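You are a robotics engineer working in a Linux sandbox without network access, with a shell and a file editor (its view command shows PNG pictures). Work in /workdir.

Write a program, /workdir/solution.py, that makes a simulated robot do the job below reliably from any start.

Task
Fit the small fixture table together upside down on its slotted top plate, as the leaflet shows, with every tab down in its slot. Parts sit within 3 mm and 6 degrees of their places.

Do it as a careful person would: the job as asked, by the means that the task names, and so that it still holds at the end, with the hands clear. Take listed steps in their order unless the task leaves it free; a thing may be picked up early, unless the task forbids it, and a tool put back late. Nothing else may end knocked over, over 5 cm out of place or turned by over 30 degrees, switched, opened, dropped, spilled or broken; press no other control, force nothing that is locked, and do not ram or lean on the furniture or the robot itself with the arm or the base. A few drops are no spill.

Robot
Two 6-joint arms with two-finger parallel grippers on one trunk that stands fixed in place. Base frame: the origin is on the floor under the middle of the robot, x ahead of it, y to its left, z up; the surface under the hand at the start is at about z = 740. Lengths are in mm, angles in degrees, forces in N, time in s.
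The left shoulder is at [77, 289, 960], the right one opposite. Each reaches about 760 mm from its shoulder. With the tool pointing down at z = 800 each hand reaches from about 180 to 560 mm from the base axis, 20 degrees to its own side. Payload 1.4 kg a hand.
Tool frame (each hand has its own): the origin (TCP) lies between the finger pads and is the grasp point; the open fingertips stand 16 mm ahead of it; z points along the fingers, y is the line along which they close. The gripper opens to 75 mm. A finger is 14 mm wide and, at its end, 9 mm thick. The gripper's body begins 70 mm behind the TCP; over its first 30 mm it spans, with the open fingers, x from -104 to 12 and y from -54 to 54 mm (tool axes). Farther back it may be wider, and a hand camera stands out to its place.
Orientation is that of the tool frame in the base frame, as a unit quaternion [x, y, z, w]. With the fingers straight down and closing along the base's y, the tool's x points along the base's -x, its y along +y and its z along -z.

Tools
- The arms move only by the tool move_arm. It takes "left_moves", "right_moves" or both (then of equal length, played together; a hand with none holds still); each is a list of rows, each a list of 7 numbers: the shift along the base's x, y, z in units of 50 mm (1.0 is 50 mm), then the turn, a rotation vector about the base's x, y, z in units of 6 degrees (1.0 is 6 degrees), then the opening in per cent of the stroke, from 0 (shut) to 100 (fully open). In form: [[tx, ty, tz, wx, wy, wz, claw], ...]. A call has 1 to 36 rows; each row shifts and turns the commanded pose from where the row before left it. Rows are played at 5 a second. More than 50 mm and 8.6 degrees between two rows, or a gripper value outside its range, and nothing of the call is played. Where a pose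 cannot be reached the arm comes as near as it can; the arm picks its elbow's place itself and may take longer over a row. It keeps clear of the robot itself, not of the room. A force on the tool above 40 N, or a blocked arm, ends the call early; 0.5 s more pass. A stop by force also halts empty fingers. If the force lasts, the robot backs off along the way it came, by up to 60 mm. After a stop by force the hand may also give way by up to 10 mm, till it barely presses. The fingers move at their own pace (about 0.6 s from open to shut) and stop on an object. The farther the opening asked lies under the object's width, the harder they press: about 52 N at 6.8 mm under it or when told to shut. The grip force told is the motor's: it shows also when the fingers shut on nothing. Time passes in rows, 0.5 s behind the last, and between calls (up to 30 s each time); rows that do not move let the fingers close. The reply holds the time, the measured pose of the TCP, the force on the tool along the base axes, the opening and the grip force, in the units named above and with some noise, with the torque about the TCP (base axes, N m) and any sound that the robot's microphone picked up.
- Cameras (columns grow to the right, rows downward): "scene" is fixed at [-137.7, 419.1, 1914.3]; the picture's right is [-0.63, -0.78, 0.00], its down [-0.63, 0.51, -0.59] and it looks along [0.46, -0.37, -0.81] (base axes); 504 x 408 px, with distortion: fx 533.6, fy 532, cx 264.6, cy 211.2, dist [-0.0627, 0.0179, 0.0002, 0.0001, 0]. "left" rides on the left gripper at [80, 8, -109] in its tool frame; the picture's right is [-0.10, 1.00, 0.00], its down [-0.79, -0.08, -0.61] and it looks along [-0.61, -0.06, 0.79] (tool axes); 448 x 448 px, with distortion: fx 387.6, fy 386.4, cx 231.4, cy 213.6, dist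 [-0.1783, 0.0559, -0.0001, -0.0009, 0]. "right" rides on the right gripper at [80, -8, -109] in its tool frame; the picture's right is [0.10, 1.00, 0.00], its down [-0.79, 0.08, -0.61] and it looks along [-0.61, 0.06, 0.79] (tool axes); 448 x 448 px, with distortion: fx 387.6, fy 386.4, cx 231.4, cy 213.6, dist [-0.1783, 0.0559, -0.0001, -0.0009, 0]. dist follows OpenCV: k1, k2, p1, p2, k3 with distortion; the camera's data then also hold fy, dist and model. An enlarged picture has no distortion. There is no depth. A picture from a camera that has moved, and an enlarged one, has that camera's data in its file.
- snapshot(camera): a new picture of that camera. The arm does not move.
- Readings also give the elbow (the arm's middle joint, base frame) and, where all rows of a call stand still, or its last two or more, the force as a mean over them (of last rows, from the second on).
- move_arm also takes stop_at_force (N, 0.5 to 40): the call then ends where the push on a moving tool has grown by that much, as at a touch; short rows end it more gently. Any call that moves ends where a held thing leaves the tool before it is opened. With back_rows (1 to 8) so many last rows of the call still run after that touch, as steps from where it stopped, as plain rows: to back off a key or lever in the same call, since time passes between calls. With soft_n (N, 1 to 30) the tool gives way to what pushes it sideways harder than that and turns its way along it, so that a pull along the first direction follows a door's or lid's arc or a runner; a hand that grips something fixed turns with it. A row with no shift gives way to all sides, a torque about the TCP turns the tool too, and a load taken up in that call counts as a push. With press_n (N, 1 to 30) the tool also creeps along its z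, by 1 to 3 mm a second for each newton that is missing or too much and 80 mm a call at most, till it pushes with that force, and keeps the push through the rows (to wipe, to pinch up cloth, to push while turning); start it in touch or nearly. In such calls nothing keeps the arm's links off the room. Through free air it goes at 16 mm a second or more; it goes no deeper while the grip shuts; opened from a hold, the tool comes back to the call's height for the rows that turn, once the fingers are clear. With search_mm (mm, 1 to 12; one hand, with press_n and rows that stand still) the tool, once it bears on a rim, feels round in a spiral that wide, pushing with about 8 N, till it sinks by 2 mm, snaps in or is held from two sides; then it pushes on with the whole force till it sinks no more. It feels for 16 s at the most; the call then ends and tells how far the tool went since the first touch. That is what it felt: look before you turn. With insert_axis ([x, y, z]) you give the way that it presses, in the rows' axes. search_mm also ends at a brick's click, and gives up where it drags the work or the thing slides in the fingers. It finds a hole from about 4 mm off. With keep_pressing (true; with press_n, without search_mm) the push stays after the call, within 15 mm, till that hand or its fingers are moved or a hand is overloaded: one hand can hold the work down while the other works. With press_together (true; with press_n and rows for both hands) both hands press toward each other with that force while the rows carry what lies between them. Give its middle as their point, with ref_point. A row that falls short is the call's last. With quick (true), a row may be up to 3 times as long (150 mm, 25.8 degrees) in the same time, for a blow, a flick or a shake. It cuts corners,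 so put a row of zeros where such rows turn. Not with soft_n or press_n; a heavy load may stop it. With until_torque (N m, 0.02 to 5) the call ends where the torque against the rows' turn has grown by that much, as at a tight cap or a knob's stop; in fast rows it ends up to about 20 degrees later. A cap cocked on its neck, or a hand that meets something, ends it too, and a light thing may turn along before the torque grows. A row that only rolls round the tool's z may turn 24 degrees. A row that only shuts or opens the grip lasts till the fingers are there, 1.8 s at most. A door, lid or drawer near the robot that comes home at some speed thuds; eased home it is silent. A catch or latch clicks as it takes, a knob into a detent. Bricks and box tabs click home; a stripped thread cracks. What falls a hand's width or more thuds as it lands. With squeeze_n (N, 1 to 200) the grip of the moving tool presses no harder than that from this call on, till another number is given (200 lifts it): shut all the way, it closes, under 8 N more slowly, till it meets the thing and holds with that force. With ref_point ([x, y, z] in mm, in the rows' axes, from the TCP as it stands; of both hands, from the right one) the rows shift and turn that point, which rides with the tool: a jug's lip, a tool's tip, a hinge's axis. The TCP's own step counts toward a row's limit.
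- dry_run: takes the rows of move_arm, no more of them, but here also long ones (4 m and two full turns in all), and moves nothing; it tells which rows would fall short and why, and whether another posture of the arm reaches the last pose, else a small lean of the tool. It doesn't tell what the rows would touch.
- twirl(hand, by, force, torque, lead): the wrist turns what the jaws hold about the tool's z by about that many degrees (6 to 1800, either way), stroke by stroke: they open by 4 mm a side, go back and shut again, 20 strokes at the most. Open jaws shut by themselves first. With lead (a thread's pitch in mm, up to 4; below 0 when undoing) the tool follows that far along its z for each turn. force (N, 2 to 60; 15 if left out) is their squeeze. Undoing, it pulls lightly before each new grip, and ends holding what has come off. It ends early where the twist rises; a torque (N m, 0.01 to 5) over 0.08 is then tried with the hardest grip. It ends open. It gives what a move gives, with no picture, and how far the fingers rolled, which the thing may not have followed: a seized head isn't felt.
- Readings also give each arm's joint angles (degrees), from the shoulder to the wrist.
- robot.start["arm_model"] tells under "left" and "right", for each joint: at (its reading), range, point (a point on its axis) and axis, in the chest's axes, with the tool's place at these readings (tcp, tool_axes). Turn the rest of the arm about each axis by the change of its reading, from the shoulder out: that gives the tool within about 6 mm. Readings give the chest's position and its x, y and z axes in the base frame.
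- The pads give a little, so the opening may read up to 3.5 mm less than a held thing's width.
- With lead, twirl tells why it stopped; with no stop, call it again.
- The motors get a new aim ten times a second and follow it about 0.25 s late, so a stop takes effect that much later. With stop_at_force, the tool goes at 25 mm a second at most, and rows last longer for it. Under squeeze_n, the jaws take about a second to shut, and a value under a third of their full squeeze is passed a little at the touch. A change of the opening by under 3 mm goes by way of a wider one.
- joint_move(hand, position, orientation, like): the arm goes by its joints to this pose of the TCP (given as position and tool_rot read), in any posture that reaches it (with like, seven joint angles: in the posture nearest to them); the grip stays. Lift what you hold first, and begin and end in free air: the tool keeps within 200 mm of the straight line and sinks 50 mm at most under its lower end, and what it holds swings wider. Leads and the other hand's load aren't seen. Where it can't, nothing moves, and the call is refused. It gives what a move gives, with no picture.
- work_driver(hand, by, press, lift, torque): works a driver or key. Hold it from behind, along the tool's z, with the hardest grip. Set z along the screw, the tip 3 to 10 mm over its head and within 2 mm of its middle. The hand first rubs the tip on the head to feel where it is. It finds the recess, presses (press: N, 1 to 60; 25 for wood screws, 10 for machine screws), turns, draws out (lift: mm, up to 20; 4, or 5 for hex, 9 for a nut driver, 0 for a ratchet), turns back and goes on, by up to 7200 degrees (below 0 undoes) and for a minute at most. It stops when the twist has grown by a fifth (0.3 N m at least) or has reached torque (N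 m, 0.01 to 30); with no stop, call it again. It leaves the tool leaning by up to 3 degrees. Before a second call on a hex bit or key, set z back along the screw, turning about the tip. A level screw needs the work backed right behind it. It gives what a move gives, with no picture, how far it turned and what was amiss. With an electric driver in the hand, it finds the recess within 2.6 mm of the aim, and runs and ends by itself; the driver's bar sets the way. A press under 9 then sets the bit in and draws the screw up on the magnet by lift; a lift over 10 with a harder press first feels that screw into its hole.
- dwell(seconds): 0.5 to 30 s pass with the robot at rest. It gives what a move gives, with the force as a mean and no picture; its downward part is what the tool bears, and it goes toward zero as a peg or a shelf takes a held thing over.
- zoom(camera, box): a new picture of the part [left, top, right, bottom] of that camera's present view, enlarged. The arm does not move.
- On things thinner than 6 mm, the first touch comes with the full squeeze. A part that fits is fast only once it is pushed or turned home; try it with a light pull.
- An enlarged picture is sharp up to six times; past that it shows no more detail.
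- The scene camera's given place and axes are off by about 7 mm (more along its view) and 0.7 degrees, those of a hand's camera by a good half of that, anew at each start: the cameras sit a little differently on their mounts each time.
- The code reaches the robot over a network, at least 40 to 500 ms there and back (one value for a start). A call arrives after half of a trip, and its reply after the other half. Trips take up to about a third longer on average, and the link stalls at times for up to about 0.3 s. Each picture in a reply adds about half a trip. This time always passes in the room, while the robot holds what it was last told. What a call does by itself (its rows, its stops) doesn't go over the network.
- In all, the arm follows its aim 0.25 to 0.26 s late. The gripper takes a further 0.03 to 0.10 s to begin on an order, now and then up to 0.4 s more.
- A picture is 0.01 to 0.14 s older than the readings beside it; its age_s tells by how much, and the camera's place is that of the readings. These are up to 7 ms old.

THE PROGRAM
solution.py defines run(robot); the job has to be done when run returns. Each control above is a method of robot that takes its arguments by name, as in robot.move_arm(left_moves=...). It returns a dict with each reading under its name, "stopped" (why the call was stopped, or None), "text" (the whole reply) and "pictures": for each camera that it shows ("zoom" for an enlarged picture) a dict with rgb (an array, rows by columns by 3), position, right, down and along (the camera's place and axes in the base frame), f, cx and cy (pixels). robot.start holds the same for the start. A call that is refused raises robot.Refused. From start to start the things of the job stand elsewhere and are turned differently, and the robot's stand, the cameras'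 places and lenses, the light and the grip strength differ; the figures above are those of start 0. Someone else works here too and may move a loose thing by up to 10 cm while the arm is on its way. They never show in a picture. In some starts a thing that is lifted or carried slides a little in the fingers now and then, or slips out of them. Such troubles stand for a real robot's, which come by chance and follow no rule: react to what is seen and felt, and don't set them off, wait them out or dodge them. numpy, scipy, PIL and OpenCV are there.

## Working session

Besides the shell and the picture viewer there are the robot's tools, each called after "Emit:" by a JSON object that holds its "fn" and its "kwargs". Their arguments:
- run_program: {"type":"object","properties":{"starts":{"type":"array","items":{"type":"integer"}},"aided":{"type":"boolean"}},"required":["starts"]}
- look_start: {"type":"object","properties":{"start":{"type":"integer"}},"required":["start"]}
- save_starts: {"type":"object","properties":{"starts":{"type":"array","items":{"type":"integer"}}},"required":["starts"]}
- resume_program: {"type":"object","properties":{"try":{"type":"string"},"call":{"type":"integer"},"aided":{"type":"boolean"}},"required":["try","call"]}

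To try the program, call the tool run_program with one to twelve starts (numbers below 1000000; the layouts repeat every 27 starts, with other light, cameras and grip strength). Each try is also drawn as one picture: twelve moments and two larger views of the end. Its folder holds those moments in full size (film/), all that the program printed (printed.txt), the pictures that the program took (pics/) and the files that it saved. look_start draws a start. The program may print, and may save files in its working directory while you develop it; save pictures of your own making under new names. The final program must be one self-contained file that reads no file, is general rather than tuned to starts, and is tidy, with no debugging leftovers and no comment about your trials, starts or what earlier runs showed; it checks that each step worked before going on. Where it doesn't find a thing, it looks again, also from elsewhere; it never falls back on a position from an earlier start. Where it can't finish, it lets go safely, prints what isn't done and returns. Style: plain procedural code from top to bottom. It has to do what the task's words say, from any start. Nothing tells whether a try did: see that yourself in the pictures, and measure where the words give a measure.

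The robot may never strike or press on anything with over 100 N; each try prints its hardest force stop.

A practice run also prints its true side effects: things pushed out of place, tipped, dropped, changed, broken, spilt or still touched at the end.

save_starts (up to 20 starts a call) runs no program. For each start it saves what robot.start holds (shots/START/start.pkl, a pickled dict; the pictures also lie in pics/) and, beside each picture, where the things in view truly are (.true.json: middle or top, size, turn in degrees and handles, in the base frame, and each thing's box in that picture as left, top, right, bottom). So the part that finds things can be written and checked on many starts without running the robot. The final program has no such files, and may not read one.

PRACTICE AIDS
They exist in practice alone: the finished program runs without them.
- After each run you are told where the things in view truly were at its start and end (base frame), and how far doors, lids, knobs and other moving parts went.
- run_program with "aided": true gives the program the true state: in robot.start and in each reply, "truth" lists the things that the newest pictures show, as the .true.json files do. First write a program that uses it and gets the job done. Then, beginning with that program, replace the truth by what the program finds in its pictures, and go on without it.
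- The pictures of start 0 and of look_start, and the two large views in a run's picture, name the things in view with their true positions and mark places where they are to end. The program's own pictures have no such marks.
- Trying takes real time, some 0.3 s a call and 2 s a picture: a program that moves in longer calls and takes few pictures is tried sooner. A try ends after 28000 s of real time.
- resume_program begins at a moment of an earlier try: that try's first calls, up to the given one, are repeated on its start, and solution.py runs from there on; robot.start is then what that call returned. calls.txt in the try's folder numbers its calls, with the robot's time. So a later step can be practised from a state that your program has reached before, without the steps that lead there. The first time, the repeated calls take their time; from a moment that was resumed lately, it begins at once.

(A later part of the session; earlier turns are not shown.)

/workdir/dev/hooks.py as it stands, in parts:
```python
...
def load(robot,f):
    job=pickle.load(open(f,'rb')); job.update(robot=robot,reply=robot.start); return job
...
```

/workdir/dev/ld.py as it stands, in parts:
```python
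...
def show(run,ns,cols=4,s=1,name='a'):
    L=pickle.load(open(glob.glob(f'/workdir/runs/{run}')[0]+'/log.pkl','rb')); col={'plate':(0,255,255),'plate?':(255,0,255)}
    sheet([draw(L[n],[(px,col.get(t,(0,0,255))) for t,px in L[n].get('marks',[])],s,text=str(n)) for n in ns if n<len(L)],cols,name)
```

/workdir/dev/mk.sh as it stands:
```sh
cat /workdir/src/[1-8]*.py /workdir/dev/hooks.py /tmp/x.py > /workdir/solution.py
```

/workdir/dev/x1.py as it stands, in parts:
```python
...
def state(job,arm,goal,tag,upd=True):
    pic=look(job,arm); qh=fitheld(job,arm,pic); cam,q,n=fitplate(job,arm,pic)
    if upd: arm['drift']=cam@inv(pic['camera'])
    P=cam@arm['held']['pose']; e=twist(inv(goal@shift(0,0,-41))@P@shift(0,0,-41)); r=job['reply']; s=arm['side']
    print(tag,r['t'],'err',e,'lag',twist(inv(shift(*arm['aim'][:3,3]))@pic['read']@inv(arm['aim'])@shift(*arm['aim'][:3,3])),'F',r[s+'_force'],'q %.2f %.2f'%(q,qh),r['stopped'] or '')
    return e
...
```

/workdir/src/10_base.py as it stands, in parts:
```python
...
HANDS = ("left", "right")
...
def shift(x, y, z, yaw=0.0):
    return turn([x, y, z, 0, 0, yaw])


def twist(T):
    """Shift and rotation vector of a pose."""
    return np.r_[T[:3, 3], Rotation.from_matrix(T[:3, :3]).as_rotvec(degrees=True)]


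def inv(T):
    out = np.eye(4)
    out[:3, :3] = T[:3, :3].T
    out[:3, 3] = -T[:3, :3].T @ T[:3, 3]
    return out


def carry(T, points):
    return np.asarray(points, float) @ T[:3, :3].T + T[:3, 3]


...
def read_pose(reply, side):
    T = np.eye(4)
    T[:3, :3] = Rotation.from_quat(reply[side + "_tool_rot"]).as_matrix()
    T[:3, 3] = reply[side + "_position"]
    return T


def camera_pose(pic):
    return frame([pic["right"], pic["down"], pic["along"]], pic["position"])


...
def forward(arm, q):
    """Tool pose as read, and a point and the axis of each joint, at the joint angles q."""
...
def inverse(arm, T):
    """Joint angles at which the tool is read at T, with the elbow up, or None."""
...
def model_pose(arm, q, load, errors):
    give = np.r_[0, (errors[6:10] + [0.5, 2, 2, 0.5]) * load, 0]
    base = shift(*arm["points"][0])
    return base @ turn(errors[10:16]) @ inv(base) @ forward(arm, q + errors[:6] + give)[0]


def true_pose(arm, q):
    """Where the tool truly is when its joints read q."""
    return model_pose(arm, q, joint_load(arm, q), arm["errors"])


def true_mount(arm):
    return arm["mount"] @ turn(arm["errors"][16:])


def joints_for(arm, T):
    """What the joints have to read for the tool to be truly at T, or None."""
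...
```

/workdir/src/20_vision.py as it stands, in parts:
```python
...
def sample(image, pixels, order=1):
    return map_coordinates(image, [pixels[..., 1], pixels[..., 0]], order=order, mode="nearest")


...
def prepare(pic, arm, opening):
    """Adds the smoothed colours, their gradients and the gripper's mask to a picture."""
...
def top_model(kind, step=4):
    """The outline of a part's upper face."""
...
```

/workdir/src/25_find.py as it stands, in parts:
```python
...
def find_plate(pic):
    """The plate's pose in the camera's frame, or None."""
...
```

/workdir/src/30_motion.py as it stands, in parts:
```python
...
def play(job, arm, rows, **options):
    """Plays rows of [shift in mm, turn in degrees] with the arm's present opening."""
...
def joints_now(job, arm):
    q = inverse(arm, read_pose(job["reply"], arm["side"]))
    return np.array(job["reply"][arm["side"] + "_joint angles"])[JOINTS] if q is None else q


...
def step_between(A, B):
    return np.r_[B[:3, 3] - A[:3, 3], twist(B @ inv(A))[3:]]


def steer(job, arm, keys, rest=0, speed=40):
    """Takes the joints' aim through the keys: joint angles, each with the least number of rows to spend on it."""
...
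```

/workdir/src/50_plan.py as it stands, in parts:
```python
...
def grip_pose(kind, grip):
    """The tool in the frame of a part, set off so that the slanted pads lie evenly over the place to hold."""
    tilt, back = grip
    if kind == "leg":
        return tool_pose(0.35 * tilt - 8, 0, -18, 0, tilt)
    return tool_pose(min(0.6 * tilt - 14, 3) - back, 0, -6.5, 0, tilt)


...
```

```bash
cd /workdir; cat > /tmp/x.py <<'E'
def run(robot):
    job=load(robot,'/workdir/runs/032_start15/state.pkl'); arm=job['arms'][1]; arm['held']=None; arm['opening']=75
    arm['errors']=np.array([-0.55,0.43,-0.5,5.28,2.8,-2.39,-0.26,-1.46,-1.22,-0.18,0.71,2.4,-0.98,-0.19,-0.66,-0.02,-1.09,-1.76,5.84,-0.02,0.03,-0.18])
    play(job,arm,[np.zeros(6)]*4); arm['aim']=joints_now(job,arm)
    A=np.array([48.47,13.82,114.62,11.39,87.18,2.91]); B=np.array([52.09,60.36,30.16,75.59,97.98,70.57]); C=np.array([53.43,42.66,67.59,43.35,103.76,34.8])
    D=np.array([47.81,46.71,48.51,69.29,87.24,1.84])
    out=[]
    for name,q,rows,rest in (('C',C,7,1),('A',A,7,1),('B',B,13,1),('C',C,14,1),('A',A,7,1),('B',B,26,1),('A',A,13,1),('D',D,10,1),('A',A,13,1),('B',B,13,4)):
        t0=job['reply']['t']; steer(job,arm,[(q,rows)],rest=rest); t=job['reply']['t']-t0; ja=job['reply']['right_joint angles']
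        pics=[robot.snapshot(camera='right')['pictures']['right'] for i in range(4)]
        play(job,arm,[np.zeros(6)])
        out.append((name,rows,rest,t,ja,pics))
    for name,rows,rest,t,ja,pics in out:
        s=None; R=[]; Q=[]
        for p in pics[::-1]:
            prepare(p,arm,75); q=inverse(arm,camera_pose(p)@inv(arm['mount'])); p['camera']=true_pose(arm,q)@true_mount(arm)
            s=find_plate(p); R.append((p['camera']@s)[2,3] if s is not None else np.nan); Q.append(q[2])
        print(name,rows,rest,'%.1f'%t,'elbow',ja[3],np.array(Q[::-1]),'z',np.array(R[::-1]))
E
sh dev/mk.sh
```

```text
(no output)
```

Emit:
{"fn": "resume_program", "kwargs": {"try": "032_start15", "call": 51}}

```text
start 15: the program ran to its end; ended at 175 s after 61 calls; force stops 0; side effects: none; picture: runs/035_start15/film.png
truly, at the start (base frame, mm): long rib middle [454.0, 357.0, 767.0], turned 0.0 degrees; long rib middle [454.0, 311.0, 767.0], turned 0.0 degrees; cross rib middle [494.0, -75.0, 767.0], turned 0.0 degrees; cross rib middle [494.0, -115.0, 767.0], turned 0.0 degrees; cross rib middle [494.0, -155.0, 767.0], turned 0.0 degrees; cross rib middle [494.0, -195.0, 767.0], turned 0.0 degrees; long apron middle [454.0, 449.0, 767.0], turned 0.0 degrees; long apron middle [454.0, 403.0, 767.0], turned 0.0 degrees; short apron middle [494.0, -235.0, 767.0], turned 0.0 degrees; short apron middle [494.0, -275.0, 767.0], turned 0.0 degrees; square leg middle [286.0, 0.0, 785.0], turned -50.0 degrees; square leg middle [269.0, -80.0, 785.0], turned 76.0 degrees; square leg middle [372.0, -206.0, 785.0], turned -108.0 degrees; square leg middle [284.0, -242.0, 785.0], turned -157.0 degrees; slotted top plate middle [439.0, 110.0, 743.0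], turned -90.0 degrees; drive roll middle [359.0, -525.0, 746.0], turned -90.0 degrees
truly, at the end (base frame, mm): long rib middle [454.0, 357.0, 767.0], turned 0.0 degrees; long rib middle [454.0, 311.0, 767.0], turned 0.0 degrees; cross rib middle [494.0, -75.0, 767.0], turned 0.0 degrees; cross rib middle [494.0, -115.0, 767.0], turned 0.0 degrees; cross rib middle [494.0, -155.0, 767.0], turned 0.0 degrees; cross rib middle [494.0, -195.0, 767.0], turned 0.0 degrees; long apron middle [454.0, 449.0, 767.0], turned 0.0 degrees; long apron middle [454.0, 403.0, 767.0], turned 0.0 degrees; short apron middle [494.0, -235.0, 767.0], turned 0.0 degrees; short apron middle [494.0, -275.0, 767.0], turned 0.0 degrees; square leg middle [269.0, -80.0, 785.0], turned 76.0 degrees; square leg middle [372.0, -206.0, 785.0], turned -108.0 degrees; square leg middle [284.0, -242.0, 785.0], turned -157.0 degrees; slotted top plate middle [439.0, 110.0, 743.0], turned -90.0 degrees; leaflet middle [733.0, 66.0, 873.0], turned -99.0 degrees
C 7 1 2.4 elbow 66.3 [66.22 66.25 66.24 66.85] z [   nan 732.82 743.88 745.6 ]
A 7 1 2.3 elbow 117.1 [117.14 117.14 117.14 117.14] z [746.24 746.22 746.23 746.23]
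B 13 1 3.7 elbow 26.4 [25.89 28.08 28.02 28.29] z [   nan 777.18 766.03 756.13]
C 14 1 3.7 elbow 67.7 [67.62 67.65 67.64 67.66] z [745.92 745.93 745.94 745.96]
A 7 1 2.3 elbow 117.6 [117.65 117.66 117.66 117.66] z [746.22 746.09 746.1  746.1 ]
B 26 1 6.2 elbow 31.4 [30.93 30.4  30.37 30.41] z [751.65 747.34 747.43 747.42]
A 13 1 3.5 elbow 115.7 [117.2  117.25 117.28 117.28] z [746.12 746.37 746.29 746.28]
D 10 1 3.0 elbow 55.7 [55.81 55.8  55.79 55.82] z [745.29 745.26 745.26 745.17]
A 13 1 3.6 elbow 116.9 [116.91 116.91 116.91 116.91] z [746.26 746.26 746.26 746.26]
B 13 4 4.1 elbow 29.3 [28.79 28.79 28.54 28.39] z [765.01 755.17 748.05 747.62]
```

```bash
cd /workdir; cat > /tmp/x.py <<'E'
def run(robot):
    job=load(robot,'/workdir/runs/032_start15/state.pkl'); arm=job['arms'][1]; arm['held']=None; arm['opening']=75
    arm['errors']=np.array([-0.55,0.43,-0.5,5.28,2.8,-2.39,-0.26,-1.46,-1.22,-0.18,0.71,2.4,-0.98,-0.19,-0.66,-0.02,-1.09,-1.76,5.84,-0.02,0.03,-0.18])
    play(job,arm,[np.zeros(6)]*4); arm['aim']=np.array([52.09,60.36,30.16,75.59,97.98,70.57])
    def P(e): return np.array([48,47-(e-48.5)*0.53,e,69-(e-48.5)*0.5,87,2])
    out=[]
    for e,rows in ((90,30),(60,4),(90,4),(50,5),(90,5),(42,7),(90,7),(34,8),(90,8),(60,4),(40,10),(30,5),(24,3),(40,8),(60,10),(24,18),(40,3),(30,2)):
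        t0=job['reply']['t']; steer(job,arm,[(P(e),rows)],rest=1); t=job['reply']['t']-t0; ja=job['reply']['right_joint angles']
        pics=[robot.snapshot(camera='right')['pictures']['right'] for i in range(2)]
        play(job,arm,[np.zeros(6)]*10)
        pics.append(robot.snapshot(camera='right')['pictures']['right'])
        play(job,arm,[np.zeros(6)])
        out.append((e,rows,t,ja,pics))
    for e,rows,t,ja,pics in out:
        s=None; R=[]; Q=[]
        for p in pics[::-1]:
            prepare(p,arm,75); q=inverse(arm,camera_pose(p)@inv(arm['mount'])); p['camera']=true_pose(arm,q)@true_mount(arm)
            s=find_plate(p); R.append((p['camera']@s)[:3,3] if s is not None else np.nan*np.ones(3)); Q.append(q[2])
        print(e,rows,'%.1f'%t,'elbow',ja[3],np.round(Q[::-1],1),np.round(R[2]-R[0],1),np.round(R[1]-R[0],1),np.round(R[0],1))
E
sh dev/mk.sh
```

```text
(no output)
```

Emit:
{"fn": "resume_program", "kwargs": {"try": "032_start15", "call": 51}}

```text
start 15: the program ran to its end; ended at 247 s after 109 calls; force stops 0; side effects: none; picture: runs/036_start15/film.png
truly, at the start (base frame, mm): long rib middle [454.0, 357.0, 767.0], turned 0.0 degrees; long rib middle [454.0, 311.0, 767.0], turned 0.0 degrees; cross rib middle [494.0, -75.0, 767.0], turned 0.0 degrees; cross rib middle [494.0, -115.0, 767.0], turned 0.0 degrees; cross rib middle [494.0, -155.0, 767.0], turned 0.0 degrees; cross rib middle [494.0, -195.0, 767.0], turned 0.0 degrees; long apron middle [454.0, 449.0, 767.0], turned 0.0 degrees; long apron middle [454.0, 403.0, 767.0], turned 0.0 degrees; short apron middle [494.0, -235.0, 767.0], turned 0.0 degrees; short apron middle [494.0, -275.0, 767.0], turned 0.0 degrees; square leg middle [286.0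, 0.0, 785.0], turned -50.0 degrees; square leg middle [269.0, -80.0, 785.0], turned 76.0 degrees; square leg middle [372.0, -206.0, 785.0], turned -108.0 degrees; square leg middle [284.0, -242.0, 785.0], turned -157.0 degrees; slotted top plate middle [439.0, 110.0, 743.0], turned -90.0 degrees; drive roll middle [359.0, -525.0, 746.0], turned -90.0 degrees
truly, at the end (base frame, mm): long rib middle [454.0, 357.0, 767.0], turned 0.0 degrees; long rib middle [454.0, 311.0, 767.0], turned 0.0 degrees; cross rib middle [494.0, -75.0, 767.0], turned 0.0 degrees; cross rib middle [494.0, -115.0, 767.0], turned 0.0 degrees; cross rib middle [494.0, -155.0, 767.0], turned 0.0 degrees; cross rib middle [494.0, -195.0, 767.0], turned 0.0 degrees; long apron middle [454.0, 449.0, 767.0], turned 0.0 degrees; long apron middle [454.0, 403.0, 767.0], turned 0.0 degrees; short apron middle [494.0, -235.0, 767.0], turned 0.0 degrees; short apron middle [494.0, -275.0, 767.0], turned 0.0 degrees; square leg middle [286.0, 0.0, 785.0], turned -50.0 degrees; square leg middle [269.0, -80.0, 785.0], turned 76.0 degrees; square leg middle [372.0, -206.0, 785.0], turned -108.0 degrees; square leg middle [284.0, -242.0, 785.0], turned -157.0 degrees; slotted top plate middle [439.0, 110.0, 743.0], turned -90.0 degrees; leaflet middle [733.0, 66.0, 873.0], turned -99.0 degrees
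90 30 7.0 elbow 93.2 [93.3 93.3 93.3] [0.1 0.  0. ] [0.1 0.  0. ] [427.9 101.1 745.8]
60 4 1.7 elbow 65.9 [66.  66.  65.9] [-0.1 -0.   0. ] [-0.1 -0.   0. ] [427.2 102.1 744.8]
90 4 1.8 elbow 93.1 [93.2 93.2 93.2] [-0.   0.1  0. ] [-0.   0.1  0. ] [427.3 101.6 746.1]
50 5 2.0 elbow 56.3 [56.4 56.4 56.4] [-0.1 -0.1  0. ] [-0.1 -0.1  0. ] [427.2 102.5 745.2]
90 5 2.0 elbow 93.7 [93.8 93.8 93.8] [0. 0. 0.] [0. 0. 0.] [428.  101.  745.9]
42 7 2.4 elbow 50.4 [50.3 50.5 50.5] [-0.4  0.6  0.1] [ 0.  -0.1 -0.1] [427.9 101.8 745.4]
90 7 2.4 elbow 92.8 [92.9 92.9 92.9] [0. 0. 0.] [0. 0. 0.] [427.8 101.1 746. ]
34 8 2.5 elbow 45.1 [45.5 45.4 45.4] [-0.   0.1  0.1] [-0. -0.  0.] [428.  102.9 745.7]
90 8 2.6 elbow 93.4 [93.5 93.5 93.5] [-0. -0.  0.] [-0. -0. -0.] [427.4 101.8 746. ]
60 4 1.7 elbow 65.7 [65.7 65.7 65.7] [-0.  0. -0.] [-0.  0. -0.] [427.5 101.6 745. ]
40 10 3.0 elbow 47.5 [47.7 47.7 47.7] [-0. -0. -0.] [-0. -0. -0.] [427.3 103.3 745.5]
30 5 2.0 elbow 42.4 [42.8 42.8 40.7] [-0.6 -0.2 -0.3] [-0.6 -0.2 -0.3] [428.3 103.9 746.1]
24 3 1.6 elbow 38.0 [38.4 38.4 38.4] [0. 0. 0.] [ 0.  0. -0.] [429.1 103.9 746.3]
40 8 2.5 elbow 47.5 [47.6 47.7 47.6] [ 0.1  0.  -0.1] [-0.  -0.  -0.1] [427.9 103.2 746.4]
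60 10 2.9 elbow 64.7 [64.9 64.9 64.9] [-0.   0.   0.1] [-0.  0.  0.] [427.2 102.3 745.9]
24 18 4.5 elbow 38.1 [38.3 38.3 38.3] [ 0.  -0.   0.1] [-0.  -0.1  0.1] [429.  104.4 746.5]
40 3 1.6 elbow 47.7 [47.8 47.8 47.9] [0.  0.1 0.1] [0.  0.1 0.1] [427.7 103.4 746.2]
30 2 1.4 elbow 42.4 [42.6 42.6 42.6] [0.  0.  0.1] [0.  0.  0.1] [428.  103.3 745.7]
```

```bash
cd /workdir; python - <<'E'
s=open('/tmp/x.py').read()
s=s.replace("    out=[]\n","    out=[]\n    steer(job,arm,[(P(70),25)],rest=3); T=forward(arm,P(70))[0]; d=T[:3,3]-read_pose(job['reply'],'right')[:3,3]; print(d); play(job,arm,[np.r_[d,0,0,0]]+[np.zeros(6)]*3)\n",1)
a=s.index("((90,30)"); b=s.index(":\n",a)
s=s[:a]+"((90,4),(40,7),(90,7),(36,8),(90,8),(32,8),(90,8),(28,9),(90,9),(40,7),(36,1),(32,1),(28,1),(24,1),(40,3),(24,8),(40,8),(24,16),(40,16),(24,3))"+s[b:]
open('/tmp/x.py','w').write(s)
E
sh dev/mk.sh
```

```text
(no output)
```

Emit:
{"fn": "resume_program", "kwargs": {"try": "032_start15", "call": 51}}

```text
start 15: the program crashed; ended at 165 s after 37 calls; force stops 1, the hardest at 40 N; side effects: none; picture: runs/037_start15/film.png
truly, at the start (base frame, mm): long rib middle [454.0, 357.0, 767.0], turned 0.0 degrees; long rib middle [454.0, 311.0, 767.0], turned 0.0 degrees; cross rib middle [494.0, -75.0, 767.0], turned 0.0 degrees; cross rib middle [494.0, -115.0, 767.0], turned 0.0 degrees; cross rib middle [494.0, -155.0, 767.0], turned 0.0 degrees; cross rib middle [494.0, -195.0, 767.0], turned 0.0 degrees; long apron middle [454.0, 449.0, 767.0], turned 0.0 degrees; long apron middle [454.0, 403.0, 767.0], turned 0.0 degrees; short apron middle [494.0, -235.0, 767.0], turned 0.0 degrees; short apron middle [494.0, -275.0, 767.0], turned 0.0 degrees; square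 leg middle [286.0, 0.0, 785.0], turned -50.0 degrees; square leg middle [269.0, -80.0, 785.0], turned 76.0 degrees; square leg middle [372.0, -206.0, 785.0], turned -108.0 degrees; square leg middle [284.0, -242.0, 785.0], turned -157.0 degrees; slotted top plate middle [439.0, 110.0, 743.0], turned -90.0 degrees; drive roll middle [359.0, -525.0, 746.0], turned -90.0 degrees
truly, at the end (base frame, mm): long rib middle [454.0, 357.0, 767.0], turned 0.0 degrees; long rib middle [454.0, 311.0, 767.0], turned 0.0 degrees; cross rib middle [494.0, -75.0, 767.0], turned 0.0 degrees; cross rib middle [494.0, -115.0, 767.0], turned 0.0 degrees; cross rib middle [494.0, -155.0, 767.0], turned 0.0 degrees; cross rib middle [494.0, -195.0, 767.0], turned 0.0 degrees; long apron middle [454.0, 449.0, 767.0], turned 0.0 degrees; long apron middle [454.0, 403.0, 767.0], turned 0.0 degrees; short apron middle [494.0, -235.0, 767.0], turned 0.0 degrees; short apron middle [494.0, -275.0, 767.0], turned 0.0 degrees; square leg middle [269.0, -80.0, 785.0], turned 76.0 degrees; square leg middle [372.0, -206.0, 785.0], turned -108.0 degrees; square leg middle [284.0, -242.0, 785.0], turned -157.0 degrees; slotted top plate middle [439.0, 110.0, 743.0], turned -90.0 degrees; leaflet middle [733.0, 66.0, 873.0], turned -99.0 degrees
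[ 8.55  7.19 12.8 ]
Traceback (most recent call last):
  File "solution.py", line 1742, in run
    play(job,arm,[np.zeros(6)]*10)
    ~~~~^^^^^^^^^^^^^^^^^^^^^^^^^^
  File "solution.py", line 728, in play
    raise Mishap(f"the {arm['side']} arm was stopped: {job['reply']['stopped']}")
<run_path>.Mishap: the right arm was stopped: stopped in row 7 (right hand): the force on the tool passed its limit at 40 N (the readings are from after the stop); the commanded pose is now the measured one
```

```bash
cd /workdir; cat runs/037_start15/calls.txt | tail -12; python - <<'E'
import cv2
im=cv2.imread('/workdir/runs/037_start15/film.png'); cv2.imwrite('/workdir/view/a.png',im[600:])
E
grep -l "passed its limit" runs/*/printed.txt
```

```text
77 151.7 s snapshot
78 152.7 s move_arm
79 155.2 s move_arm
80 155.4 s snapshot
81 155.8 s snapshot
82 158.6 s move_arm
83 158.8 s snapshot
84 159.9 s move_arm
85 162.5 s move_arm
86 162.7 s snapshot
87 163.0 s snapshot
88 165.1 s move_arm
runs/037_start15/printed.txt
```

View /workdir/view/a.png

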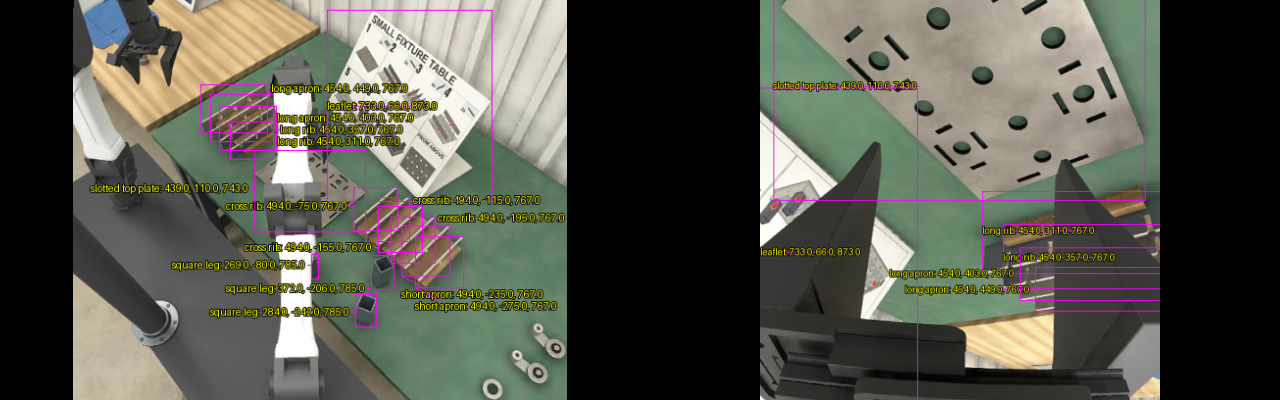

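```bash
cd /workdir; cat > /tmp/x.py <<'E'
def run(robot):
    job=load(robot,'/workdir/runs/032_start15/state.pkl'); arm=job['arms'][1]; arm['held']=None; arm['opening']=75
    arm['errors']=np.array([-0.55,0.43,-0.5,5.28,2.8,-2.39,-0.26,-1.46,-1.22,-0.18,0.71,2.4,-0.98,-0.19,-0.66,-0.02,-1.09,-1.76,5.84,-0.02,0.03,-0.18])
    play(job,arm,[np.zeros(6)]*4); arm['aim']=np.array([52.09,60.36,30.16,75.59,97.98,70.57])
    def P(e): return np.array([48,47-(e-48.5)*0.53,e,69-(e-48.5)*0.5,87,2])
    out=[]
    steer(job,arm,[(P(70),25)],rest=3); play(job,arm,[np.r_[7,6,7,0,0,0]]+[np.zeros(6)]*3); print(step_between(forward(arm,P(70))[0],read_pose(job['reply'],'right')),joints_now(job,arm)-P(70))
    try:
      for e,rows in ((90,4),(38,7),(90,7),(34,8),(90,8),(40,7),(36,3),(32,3),(28,3),(24,3),(28,3),(32,3),(36,3),(40,3),(24,16),(40,16),(24,8),(40,8),(24,3),(40,3)):
        t0=job['reply']['t']; steer(job,arm,[(P(e),rows)],rest=1); t=job['reply']['t']-t0; ja=job['reply']['right_joint angles']; F=job['reply']['right_force']
        pics=[robot.snapshot(camera='right')['pictures']['right'] for i in range(1)]
        play(job,arm,[np.zeros(6)]*10)
        pics.append(robot.snapshot(camera='right')['pictures']['right'])
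        out.append((e,rows,t,ja,pics,F,job['reply']['right_force']))
    except Mishap as m: print(m)
    for e,rows,t,ja,pics,F,F2 in out:
        s=None; R=[]; Q=[]
        for p in pics[::-1]:
            prepare(p,arm,75); q=inverse(arm,camera_pose(p)@inv(arm['mount'])); p['camera']=true_pose(arm,q)@true_mount(arm)
            s=find_plate(p); R.append((p['camera']@s)[:3,3] if s is not None else np.nan*np.ones(3)); Q.append(q[2])
        print(e,rows,'%.1f'%t,ja[3],np.round(Q[::-1],1),np.round(R[1]-R[0],1),np.round(R[0],1),'F %.0f %.0f'%(np.linalg.norm(F),np.linalg.norm(F2)))
E
sh dev/mk.sh; python - <<'E'
import pickle,glob,numpy as np
for d in sorted(glob.glob('/workdir/runs/03[02]_*')):
    L=pickle.load(open(d+'/log.pkl','rb'))
    print(d[-11:],'free',sorted(round(p['joints'][2]) for p in L if not p['held'])[:7],'held',sorted(round(p['joints'][2]) for p in L if p['held'])[:10])
E
```

```text
030_start12 free [32, 34, 38, 41, 46, 49, 49] held [37, 40, 45, 46, 49, 52, 57, 58, 59, 65]
030_start13 free [29, 32, 33, 34, 37, 39, 42] held [37, 40, 47, 48, 48, 48, 51, 52, 52, 54]
030_start22 free [37, 39, 40, 41, 41, 42, 43] held [29, 31, 32, 33, 33, 34, 34, 35, 35, 36]
/030_start6 free [33, 35, 35, 36, 37, 43, 44] held [47, 49, 55, 58, 61, 61, 62, 65, 65, 70]
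/030_start7 free [35, 35, 37, 38, 40, 42, 43] held [31, 34, 40, 41, 41, 42, 44, 44, 45, 46]
/030_start8 free [35, 40, 40, 42, 43, 44, 44] held [42, 44, 49, 51, 52, 58, 64, 65, 66, 67]
/032_start1 free [37, 40, 40, 42, 44, 45, 50] held [45, 47, 51, 55, 55, 59, 62, 66, 67, 67]
032_start11 free [32, 34, 34, 48, 48, 55, 56] held [23, 31, 36, 39, 42, 43, 44, 45, 64, 68]
032_start14 free [38, 38, 41, 41, 42, 42, 44] held [48, 50, 51, 55, 57, 57, 58, 58, 62, 67]
032_start15 free [30, 34, 44, 49, 54, 58, 58] held [35, 35, 38, 38, 40, 40, 41, 41, 42, 42]
032_start17 free [39, 41, 57, 64, 71, 74, 75] held [37, 47, 54, 61, 67, 71, 72, 78, 94, 99]
032_start21 free [29, 38, 41, 50, 54, 56, 58] held [38, 42, 48, 49, 49, 51, 53, 58, 58, 60]
032_start23 free [34, 36, 36, 40, 41, 42, 44] held [33, 40, 42, 45, 45, 47, 47, 51, 53, 54]
032_start24 free [29, 44, 45, 51, 52, 53, 53] held [32, 44, 45, 47, 53, 55, 55, 59, 60, 63]
032_start25 free [29, 36, 41, 47, 52, 59, 59] held [34, 40, 46, 47, 48, 53, 64, 70, 72, 74]
032_start26 free [31, 31, 41, 42, 43, 43, 43] held [36, 37, 37, 41, 44, 49, 50, 50, 50, 53]
```

Emit:
{"fn": "resume_program", "kwargs": {"try": "032_start15", "call": 51}}

```text
start 15: the program ran to its end; ended at 175 s after 40 calls; force stops 1, the hardest at 40 N; side effects: none; picture: runs/038_start15/film.png
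truly, at the start (base frame, mm): long rib middle [454.0, 357.0, 767.0], turned 0.0 degrees; long rib middle [454.0, 311.0, 767.0], turned 0.0 degrees; cross rib middle [494.0, -75.0, 767.0], turned 0.0 degrees; cross rib middle [494.0, -115.0, 767.0], turned 0.0 degrees; cross rib middle [494.0, -155.0, 767.0], turned 0.0 degrees; cross rib middle [494.0, -195.0, 767.0], turned 0.0 degrees; long apron middle [454.0, 449.0, 767.0], turned 0.0 degrees; long apron middle [454.0, 403.0, 767.0], turned 0.0 degrees; short apron middle [494.0, -235.0, 767.0], turned 0.0 degrees; short apron middle [494.0, -275.0, 767.0], turned 0.0 degrees; square leg middle [286.0, 0.0, 785.0], turned -50.0 degrees; square leg middle [269.0, -80.0, 785.0], turned 76.0 degrees; square leg middle [372.0, -206.0, 785.0], turned -108.0 degrees; square leg middle [284.0, -242.0, 785.0], turned -157.0 degrees; slotted top plate middle [439.0, 110.0, 743.0], turned -90.0 degrees; drive roll middle [359.0, -525.0, 746.0], turned -90.0 degrees
truly, at the end (base frame, mm): long rib middle [454.0, 357.0, 767.0], turned 0.0 degrees; long rib middle [454.0, 311.0, 767.0], turned 0.0 degrees; cross rib middle [494.0, -75.0, 767.0], turned 0.0 degrees; cross rib middle [494.0, -115.0, 767.0], turned 0.0 degrees; cross rib middle [494.0, -155.0, 767.0], turned 0.0 degrees; cross rib middle [494.0, -195.0, 767.0], turned 0.0 degrees; long apron middle [454.0, 449.0, 767.0], turned 0.0 degrees; long apron middle [454.0, 403.0, 767.0], turned 0.0 degrees; short apron middle [494.0, -235.0, 767.0], turned 0.0 degrees; short apron middle [494.0, -275.0, 767.0], turned 0.0 degrees; square leg middle [269.0, -80.0, 785.0], turned 76.0 degrees; square leg middle [372.0, -206.0, 785.0], turned -108.0 degrees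; square leg middle [284.0, -242.0, 785.0], turned -157.0 degrees; slotted top plate middle [439.0, 110.0, 743.0], turned -90.0 degrees; leaflet middle [733.0, 66.0, 873.0], turned -99.0 degrees
[-1.15 -1.09 -0.3  -2.98 -2.21 -0.57] [ 1.42  0.44 -0.78  1.11  4.03  0.93]
the right arm was stopped: stopped in row 3 (right hand): the force on the tool passed its limit at 40 N (the readings are from after the stop); the commanded pose is now the measured one
90 4 1.8 88.6 [88.7 88.7] [0.  0.1 0. ] [427.8 101.4 745.8] F 9 2
38 7 2.6 37.2 [38.4 36.6] [3.7 3.6 5.6] [430.  104.  746.6] F 12 2
90 7 2.7 88.6 [88.4 88.4] [-0.  0.  0.] [427.6 101.7 745.9] F 7 6
34 8 3.0 33.8 [34.3 34.2] [ 7.7  8.6 11.1] [430.6 104.7 747.3] F 15 10
90 8 2.9 87.5 [87.7 88.1] [-4.1 -4.3 -5.3] [427.7 101.5 745.8] F 6 5
40 7 2.7 39.7 [39.7 39. ] [1.6 1.1 2.1] [428.9 103.8 746.5] F 12 6
36 3 1.9 35.6 [36.  35.9] [-0.1 -0.1 -0. ] [430.4 104.2 746.6] F 4 4
32 3 2.0 29.5 [29.9 29.6] [3.3 3.1 4.8] [430.2 105.5 747.7] F 6 14
28 3 2.0 28.3 [29.1 29.1] [ 0. -0. -0.] [431.8 107.5 749.9] F 31 36
```

```bash
cd /workdir; awk '$1>333 && $1<425' runs/032_start17/log.txt | cut -c1-140; echo;  awk '$1>765 && $1<850' runs/032_start25/log.txt | cut -c1-140 | head -14; python - <<'E'
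exec(open('dev/ld.py').read())
L=pickle.load(open('runs/032_start17/log.pkl','rb'))
print([(p['n'],round(p['t'])) for p in L if 333<p['t']<425])
E
```

```text
 333.3 plate #52 0.84 321 [-1.   1.9  0.   0.   0.   0.2] [0.1 0.1 0.2]
 333.3 seat #52 1.00 76 [-0.   0.2  0.3 -0.  -0.1 -0. ]
 333.3 MOVE  cross rib right (20, 0.0) [ 487.5 -257. ] [438.4  77.7] seat 
 337.9 inspect #53 cross rib 1.00 [ 3.  -0.5  0.   0.   0.   0.3] [-2.1  0.1  1.6  0.  -0.1 -0.4]
 342.3 above  [ 0.9 -0.1  2.2  0.4 -0.5  0.1]
 344.1 grasp  [-0.6  0.7 -0.1 -0.1  0.2 -0. ] 4.3
 344.1 held #54 0.72 72 [ 0.   0.1 -0.  -0.  -0.  -0. ]
 347.3 MISHAP  the right arm was stopped: stopped in row 12 (right hand): the held thing left the tool; the commanded pose is now the measur
 351.5 MOVE  cross rib right (20, 0.0) [ 488.4 -257.4] [438.4  77.7] seat 
 356.4 MISHAP  a cross rib is not where it was
 397.4 MOVE  cross rib left (20, 0.0) [444.  245.9] [438.4  77.7] seat 
 414.4 inspect #73 cross rib 0.49 [-5. -1.  0.  0.  0.  0.] [0. 0. 0. 0. 0. 0.]
 418.9 above  [ 1.1 -1.2  3.3 -0.2  0.1  0. ]
 420.7 MISHAP  the fingers closed on no cross rib

 765.6 plate #95 0.98 329 [-0.8  0.4  1.3  0.   0.  -0. ] [0.1 0.2 0.3]
 765.6 seat #95 1.00 82 [-0.1  0.   0.6 -0.   0.5 -0. ]
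 765.6 MOVE  leg right (20, 0.0) [ 229.2 -247.9] [443.  -32.7] seat 
 775.9 inspect #96 leg 1.00 [ 0.7 -0.9  0.   0.   0.  -0. ] [ 0.  -0.   0.4 -0.  -0.1  0.1]
 777.8 there #97 0.94 [ 0.3  0.1  0.  -0.  -0.1  0.2]
 779.4 above  [-30.7   6.9  86.9   1.1   8.7   0.6]
 780.6 above2  [-30.8   6.8  86.9   1.1   8.7   0.6]
 780.6 MISHAP  the fingers did not get down over a leg
 829.9 MOVE  leg right (12, 0.0) [ 254.3 -335.9] [443.  -32.7] seat 
[(52, 333), (53, 338), (54, 344), (55, 354), (56, 356), (57, 363), (58, 365), (59, 367), (60, 369), (61, 371), (62, 374), (63, 376), (64, 378), (65, 382), (66, 384), (67, 386), (68, 388), (69, 390), (70, 393), (71, 395), (72, 397), (73, 414)]
```

View /workdir/runs/032_start17/film.png

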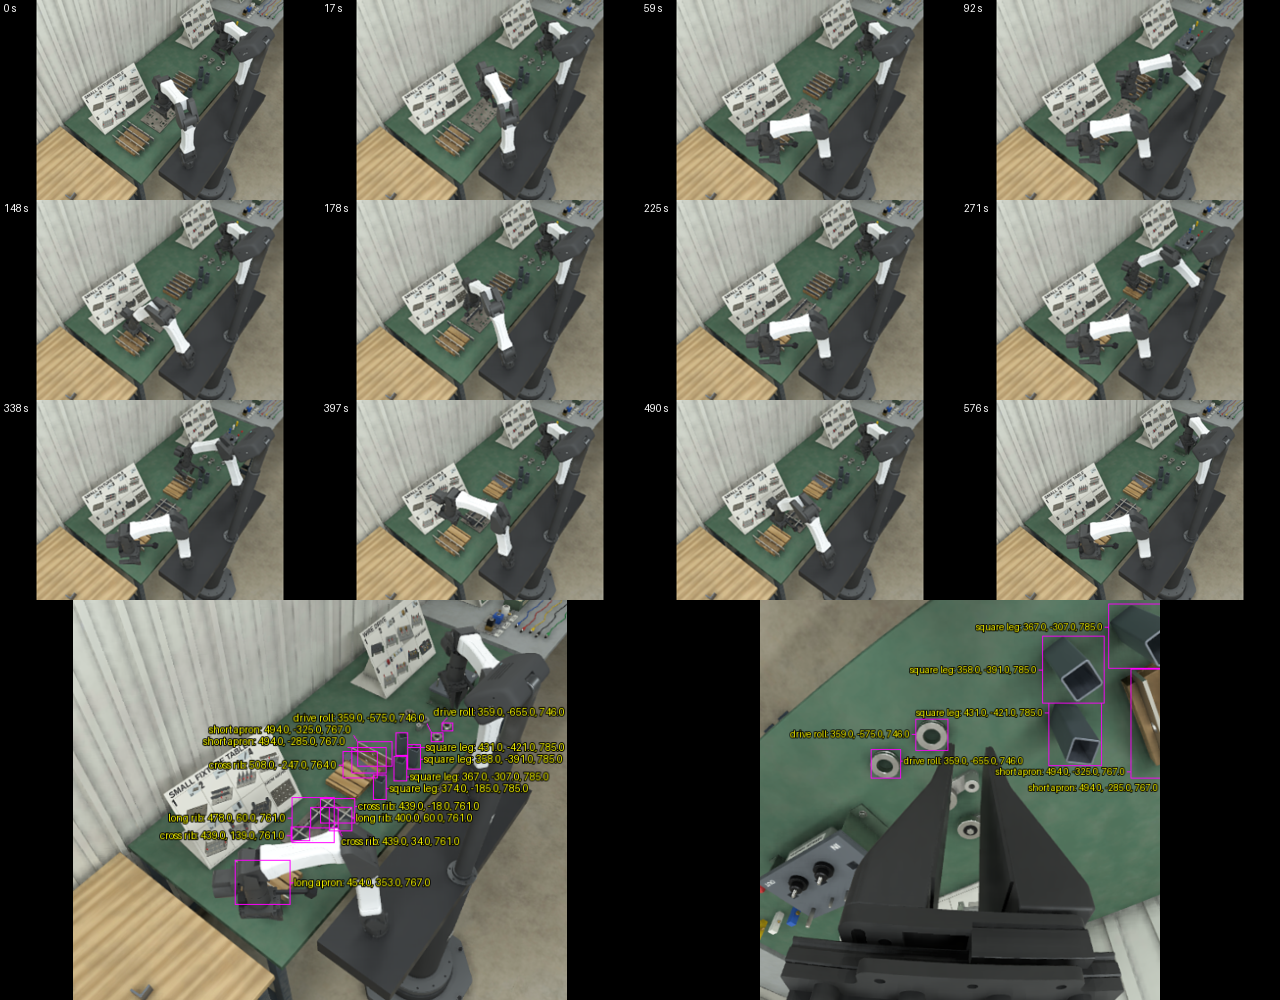

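```bash
cd /workdir; python - <<'E'
exec(open('dev/ld.py').read())
show('032_start17',[53,54,55,56,58,73],3,1)
L=pickle.load(open('runs/032_start25/log.pkl','rb'))
print([L[n]['joints'] for n in (96,97)])
job=pickle.load(open('runs/032_start25/state.pkl','rb')); print(job['arms'][1]['range'], job['arms'][1]['points'])
E
grep -h "left the tool" runs/0[23]*/printed.txt | grep -o "row [0-9]*" | sort | uniq -c
```

```text
[array([ 20.63, -25.94, 141.13,  56.3 ,  93.29,  23.34]), array([ 20.32, -25.93, 142.09,  54.24,  93.7 ,  22.82])]
[[-148.  173.]
 [ -88.  118.]
 [   2.  175.]
 [ -88.   88.]
 [   2.  178.]
 [-118.  118.]] [[  60.1 -300.   919.1]
 [  77.5 -309.9  960. ]
 [  96.4 -320.7 1223.1]
 [ 315.1 -445.8 1234.5]
 [ 350.1 -465.8 1160.9]
 [ 315.9 -446.8 1125.2]]
      2 row 1
      5 row 10
      1 row 11
      1 row 12
      5 row 9
```

View /workdir/view/a.png

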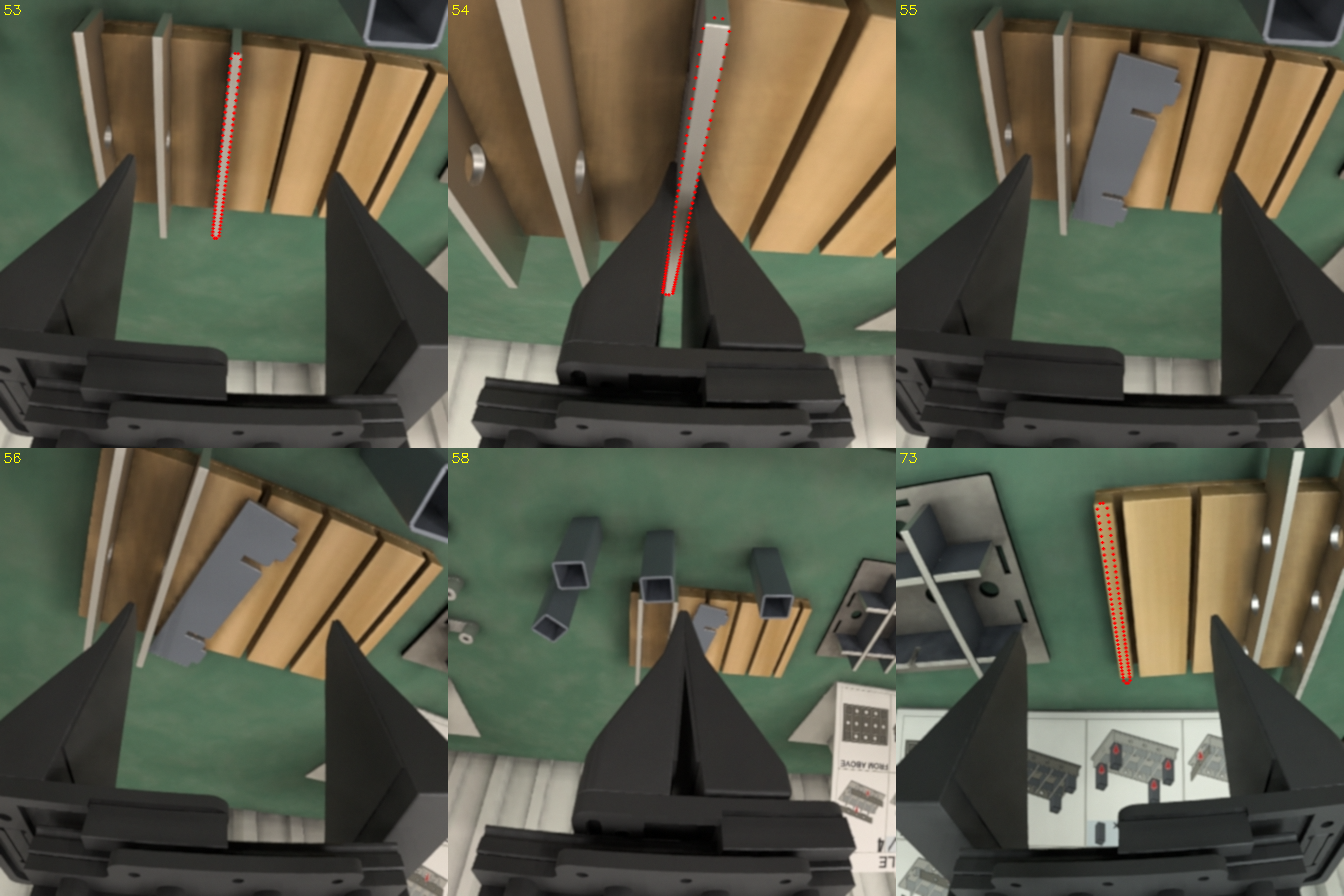

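```bash
cd /workdir; python - <<'E'
exec(open('dev/ld.py').read())
# elbow maxima, strip colours, calibration misses
for d in sorted(glob.glob('runs/03[02]_*')):
    L=pickle.load(open(d+'/log.pkl','rb')); job=pickle.load(open(sorted(glob.glob(d+'/states/*.pkl'),key=lambda f:int(os.path.basename(f)[:-4]))[0],'rb'))
    cols=[]
    for p in L:
        for t,px in p.get('marks',[]):
            if t=='inspect' and len(px)!=len(top_model('leg')):
                c=np.sqrt(p['rgb'].astype(float)+10); 
                # centre line: mean of nearest opposite points
                m=cv2.fitLine(px.astype(np.float32),cv2.DIST_L2,0,.01,.01).ravel(); s=((px-m[2:])@m[:2]); pts=m[2:]+np.outer(np.linspace(s.min()*.8,s.max()*.8,30),m[:2])
                cols.append(np.median(sample(c[...,2],pts)/sample(c[...,0],pts)))
    miss=[np.abs([twist(inv(job['plate'])@model_pose(a,q,load,a['errors'])@true_mount(a)@seen)/(np.array([0.5,0.5,0.7,0.25,0.25,0.15])*max(1,np.linalg.norm(seen[:3,3])/280)**2) for q,load,seen in a['sights']]).max() for a in job['arms']]
    print(d[-11:],'elbow max',round(max(p['joints'][2] for p in L)),round(max(p['joints'][2] for p in L if p['held'])),'shoulder min',round(min(p['joints'][1] for p in L)),'b/r',np.round(sorted(cols)[:4],2),np.round(max(cols),2),'miss',np.round(miss,1))
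job=pickle.load(open('runs/032_start25/state.pkl','rb')); arm=job['arms'][1]
for tilt in (5,12,20):
  for h in (44,0):
    print(tilt,h,joints_for(arm,shift(229,-248,830+h,-7)@grip_pose('leg',(tilt,0))))
E
grep -E "MOVE|MISHAP" runs/032_start25/log.txt | tail -6
```

```text
030_start12 elbow max 136 127 shoulder min -23 b/r [0.9 0.9 0.9 0.9] 0.93 miss [1.3 1.7]
030_start13 elbow max 148 123 shoulder min -23 b/r [0.91 0.92 0.92 0.92] 0.92 miss [1.2 1. ]
030_start22 elbow max 132 121 shoulder min -23 b/r [0.93 0.93 0.93 0.93] 0.95 miss [2.  1.2]
/030_start6 elbow max 150 132 shoulder min -23 b/r [0.91 0.92 0.92 0.92] 0.92 miss [1.8 1.7]
/030_start7 elbow max 155 95 shoulder min -23 b/r [0.9 0.9 0.9 0.9] 0.92 miss [1.3 1.3]
/030_start8 elbow max 145 128 shoulder min -23 b/r [0.91 0.91 0.91 0.91] 0.92 miss [2.  1.3]
/032_start1 elbow max 153 124 shoulder min -23 b/r [0.87 0.87 0.87 0.87] 0.94 miss [1.  1.4]
032_start11 elbow max 150 123 shoulder min -23 b/r [0.95 0.95 0.95 0.95] 0.97 miss [1.4 1.2]
032_start14 elbow max 145 114 shoulder min -23 b/r [0.97 0.97 0.97 0.97] 1.03 miss [2.  1.3]
032_start15 elbow max 142 129 shoulder min -33 b/r [0.75 0.76 0.95 0.95] 0.96 miss [ 1.2 28. ]
032_start17 elbow max 136 99 shoulder min -23 b/r [0.76 0.76 0.76 0.93] 0.97 miss [1.6 1.3]
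032_start21 elbow max 139 110 shoulder min -23 b/r [0.94 0.94 0.94 0.94] 0.97 miss [1.6 1.5]
032_start23 elbow max 140 101 shoulder min -23 b/r [0.95 0.95 0.95 0.95] 0.98 miss [1.6 1.6]
032_start24 elbow max 141 107 shoulder min -23 b/r [0.93 0.94 0.94 0.94] 1.0 miss [1.2 1.5]
032_start25 elbow max 149 133 shoulder min -26 b/r [0.94 0.94 0.94 0.94] 0.95 miss [1.5 1.5]
032_start26 elbow max 160 113 shoulder min -23 b/r [0.91 0.91 0.92 0.92] 0.94 miss [1.3 1.1]
5 44 [ 13.83  -9.57 142.46  43.24  90.56  17.54]
5 0 [ 13.92  -2.09 148.51  29.82  90.56  17.63]
12 44 [ 15.95 -16.17 146.85  38.99  93.5   19.32]
12 0 [ 16.06  -8.41 153.47  24.72  93.52  19.42]
20 44 [ 18.93 -23.71 151.92  34.36  97.54  21.42]
20 0 [ 19.06 -15.46 159.14  19.01  97.58  21.55]
 765.6 MOVE  leg right (20, 0.0) [ 229.2 -247.9] [443.  -32.7] seat 
 780.6 MISHAP  the fingers did not get down over a leg
 829.9 MOVE  leg right (12, 0.0) [ 254.3 -335.9] [443.  -32.7] seat 
 901.6 MOVE  leg left (20, 0.0) [ 319.6 -111.1] [440.7 162.3] seat 
 956.4 MOVE  leg left (28, 0.0) [ 229.1 -248. ] [328.6 -33.9] seat 
1011.6 MOVE  leg left (20, 0.0) [219.4  48.4] [326.2 160.8] seat 
```

```bash
cd /workdir; python - <<'E'
exec(open('dev/ld.py').read())
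out=[]
for d in sorted(glob.glob('runs/03[02]_*')):
    L=pickle.load(open(d+'/log.pkl','rb')); job=pickle.load(open(d+'/state.pkl','rb'))
    for p in L:
        arm=job['arms'][HANDS.index(p['side'])]; T,pts,ax=forward(arm,p['joints']); cam=carry(T,[90,0,-120])
        a,b=pts[1],pts[2]; s=np.clip((cam-a)@(b-a)/((b-a)@(b-a)),0,1)
        out.append((np.linalg.norm(cam[:2]-pts[0][:2]),np.linalg.norm(cam-a-s*(b-a)),np.linalg.norm(cam[:2]),cam[2],d[-7:],p['n'],p['side'],p['joints'].round()))
for o in sorted(out,key=lambda o:o[0])[:9]: print(np.round(o[:4]),*o[4:])
print()
for o in sorted(out,key=lambda o:o[2])[:4]: print(np.round(o[:4]),*o[4:])
E
```

```text
[  32.   85.  314. 1101.] start15 46 right [-17. -33. 119.  75.  89.   3.]
[  36.   87.  303. 1100.] start15 47 right [  2. -32. 119.  74.  88.   4.]
[  37.   91.  317. 1108.] start15 153 right [-18. -31. 117.  75.  88.   3.]
[  38.   90.  316. 1104.] start15 87 right [-18. -32. 118.  74.  88.   4.]
[  38.   90.  301. 1103.] start15 88 right [  3. -31. 118.  74.  88.   5.]
[  39.   90.  302. 1104.] start15 154 right [  2. -31. 118.  74.  88.   4.]
[  40.   90.  295. 1103.] start15 155 right [ 21. -31. 118.  74.  87.   2.]
[  41.   91.  295. 1104.] start15 48 right [ 21. -31. 117.  74.  87.   2.]
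[  41.   91.  295. 1104.] start15 89 right [ 21. -31. 117.  74.  88.   2.]

[ 219.  198.  115. 1005.] start25 133 left [ 61.   4. 118.  51.  96.  45.]
[229. 211. 123. 939.] start25 134 left [ 60.   6. 126.  31. 103.  44.]
[227. 219. 124. 892.] start25 135 left [ 60.  12. 132.  20. 104.  43.]
[ 278.  220.  169. 1007.] start11 110 left [61. 23. 92. 51. 91. 16.]
```

```bash
cd /workdir; python - <<'E'
exec(open('dev/ld.py').read())
out=[]
for d in sorted(glob.glob('runs/0[23]*_*')):
    if not os.path.exists(d+'/log.pkl') or not os.path.exists(d+'/state.pkl') or int(d[5:8])<26: continue
    L=pickle.load(open(d+'/log.pkl','rb')); job=pickle.load(open(d+'/state.pkl','rb'))
    for p in L:
        arm=job['arms'][HANDS.index(p['side'])]; T,pts,ax=forward(arm,p['joints']); cam=carry(T,[90,0,-120])
        if cam[2]<1030: out.append((np.linalg.norm(cam[:2]-pts[0][:2]),cam[2],d[5:],p['n'],p['side'],p['joints'].round()))
for o in sorted(out,key=lambda o:o[0])[:14]: print(np.round(o[:2]),*o[2:])
job=pickle.load(open('runs/032_start25/state.pkl','rb')); arm=job['arms'][1]
for tilt in (5,12,20):
  for h in (44,0):
    T=shift(229,-248,830+h,-7)@grip_pose('leg',(tilt,0)); cam=carry(T,[90,0,-120]); print(tilt,h,np.linalg.norm(cam[:2]-arm['points'][0][:2]),cam[2])
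E
```

```text
[  70. 1001.] 032_start25 97 right [ 20. -26. 142.  54.  94.  23.]
[  70. 1007.] 032_start25 96 right [ 21. -26. 141.  56.  93.  23.]
[  80. 1015.] 032_start1 112 left [ -0. -14. 133.  55.  93.  -0.]
[  92. 1007.] 029_start10 108 right [ -5. -15. 134.  52.  94.  13.]
[ 97. 897.] 032_start1 114 left [  0.  -3. 150.  16.  93.   0.]
[ 97. 941.] 032_start1 113 left [  0. -11. 144.  30.  93.   1.]
[ 100. 1004.] 032_start11 98 left [  1. -14. 132.  48.  89.  -2.]
[ 105. 1003.] 027_start5 93 right [  1. -29. 142.  54.  94.  39.]
[106. 891.] 027_start5 94 right [  0. -19. 160.  17. 101.  36.]
[107. 892.] 029_start10 110 right [ -5.  -4. 150.  14.  98.  13.]
[108. 937.] 029_start10 109 right [ -5. -12. 144.  28.  98.  13.]
[ 113. 1008.] 030_start13 47 left [ 17.  -9. 131.  53.  93.  22.]
[114. 934.] 027_start5 9 left [ 28. -17. 146.  21.  90.   1.]
[ 115. 1007.] 026_start16 80 right [-29. -19. 136.  51.  86. -31.]
5 44 90.72168624901553 967.6993469237202
5 0 90.72168624901553 923.6993469237202
12 44 84.81989428324702 954.6656599144584
12 0 84.81989428324702 910.6656599144584
20 44 80.09752909575346 937.9813015949987
20 0 80.09752909575346 893.9813015949987
```

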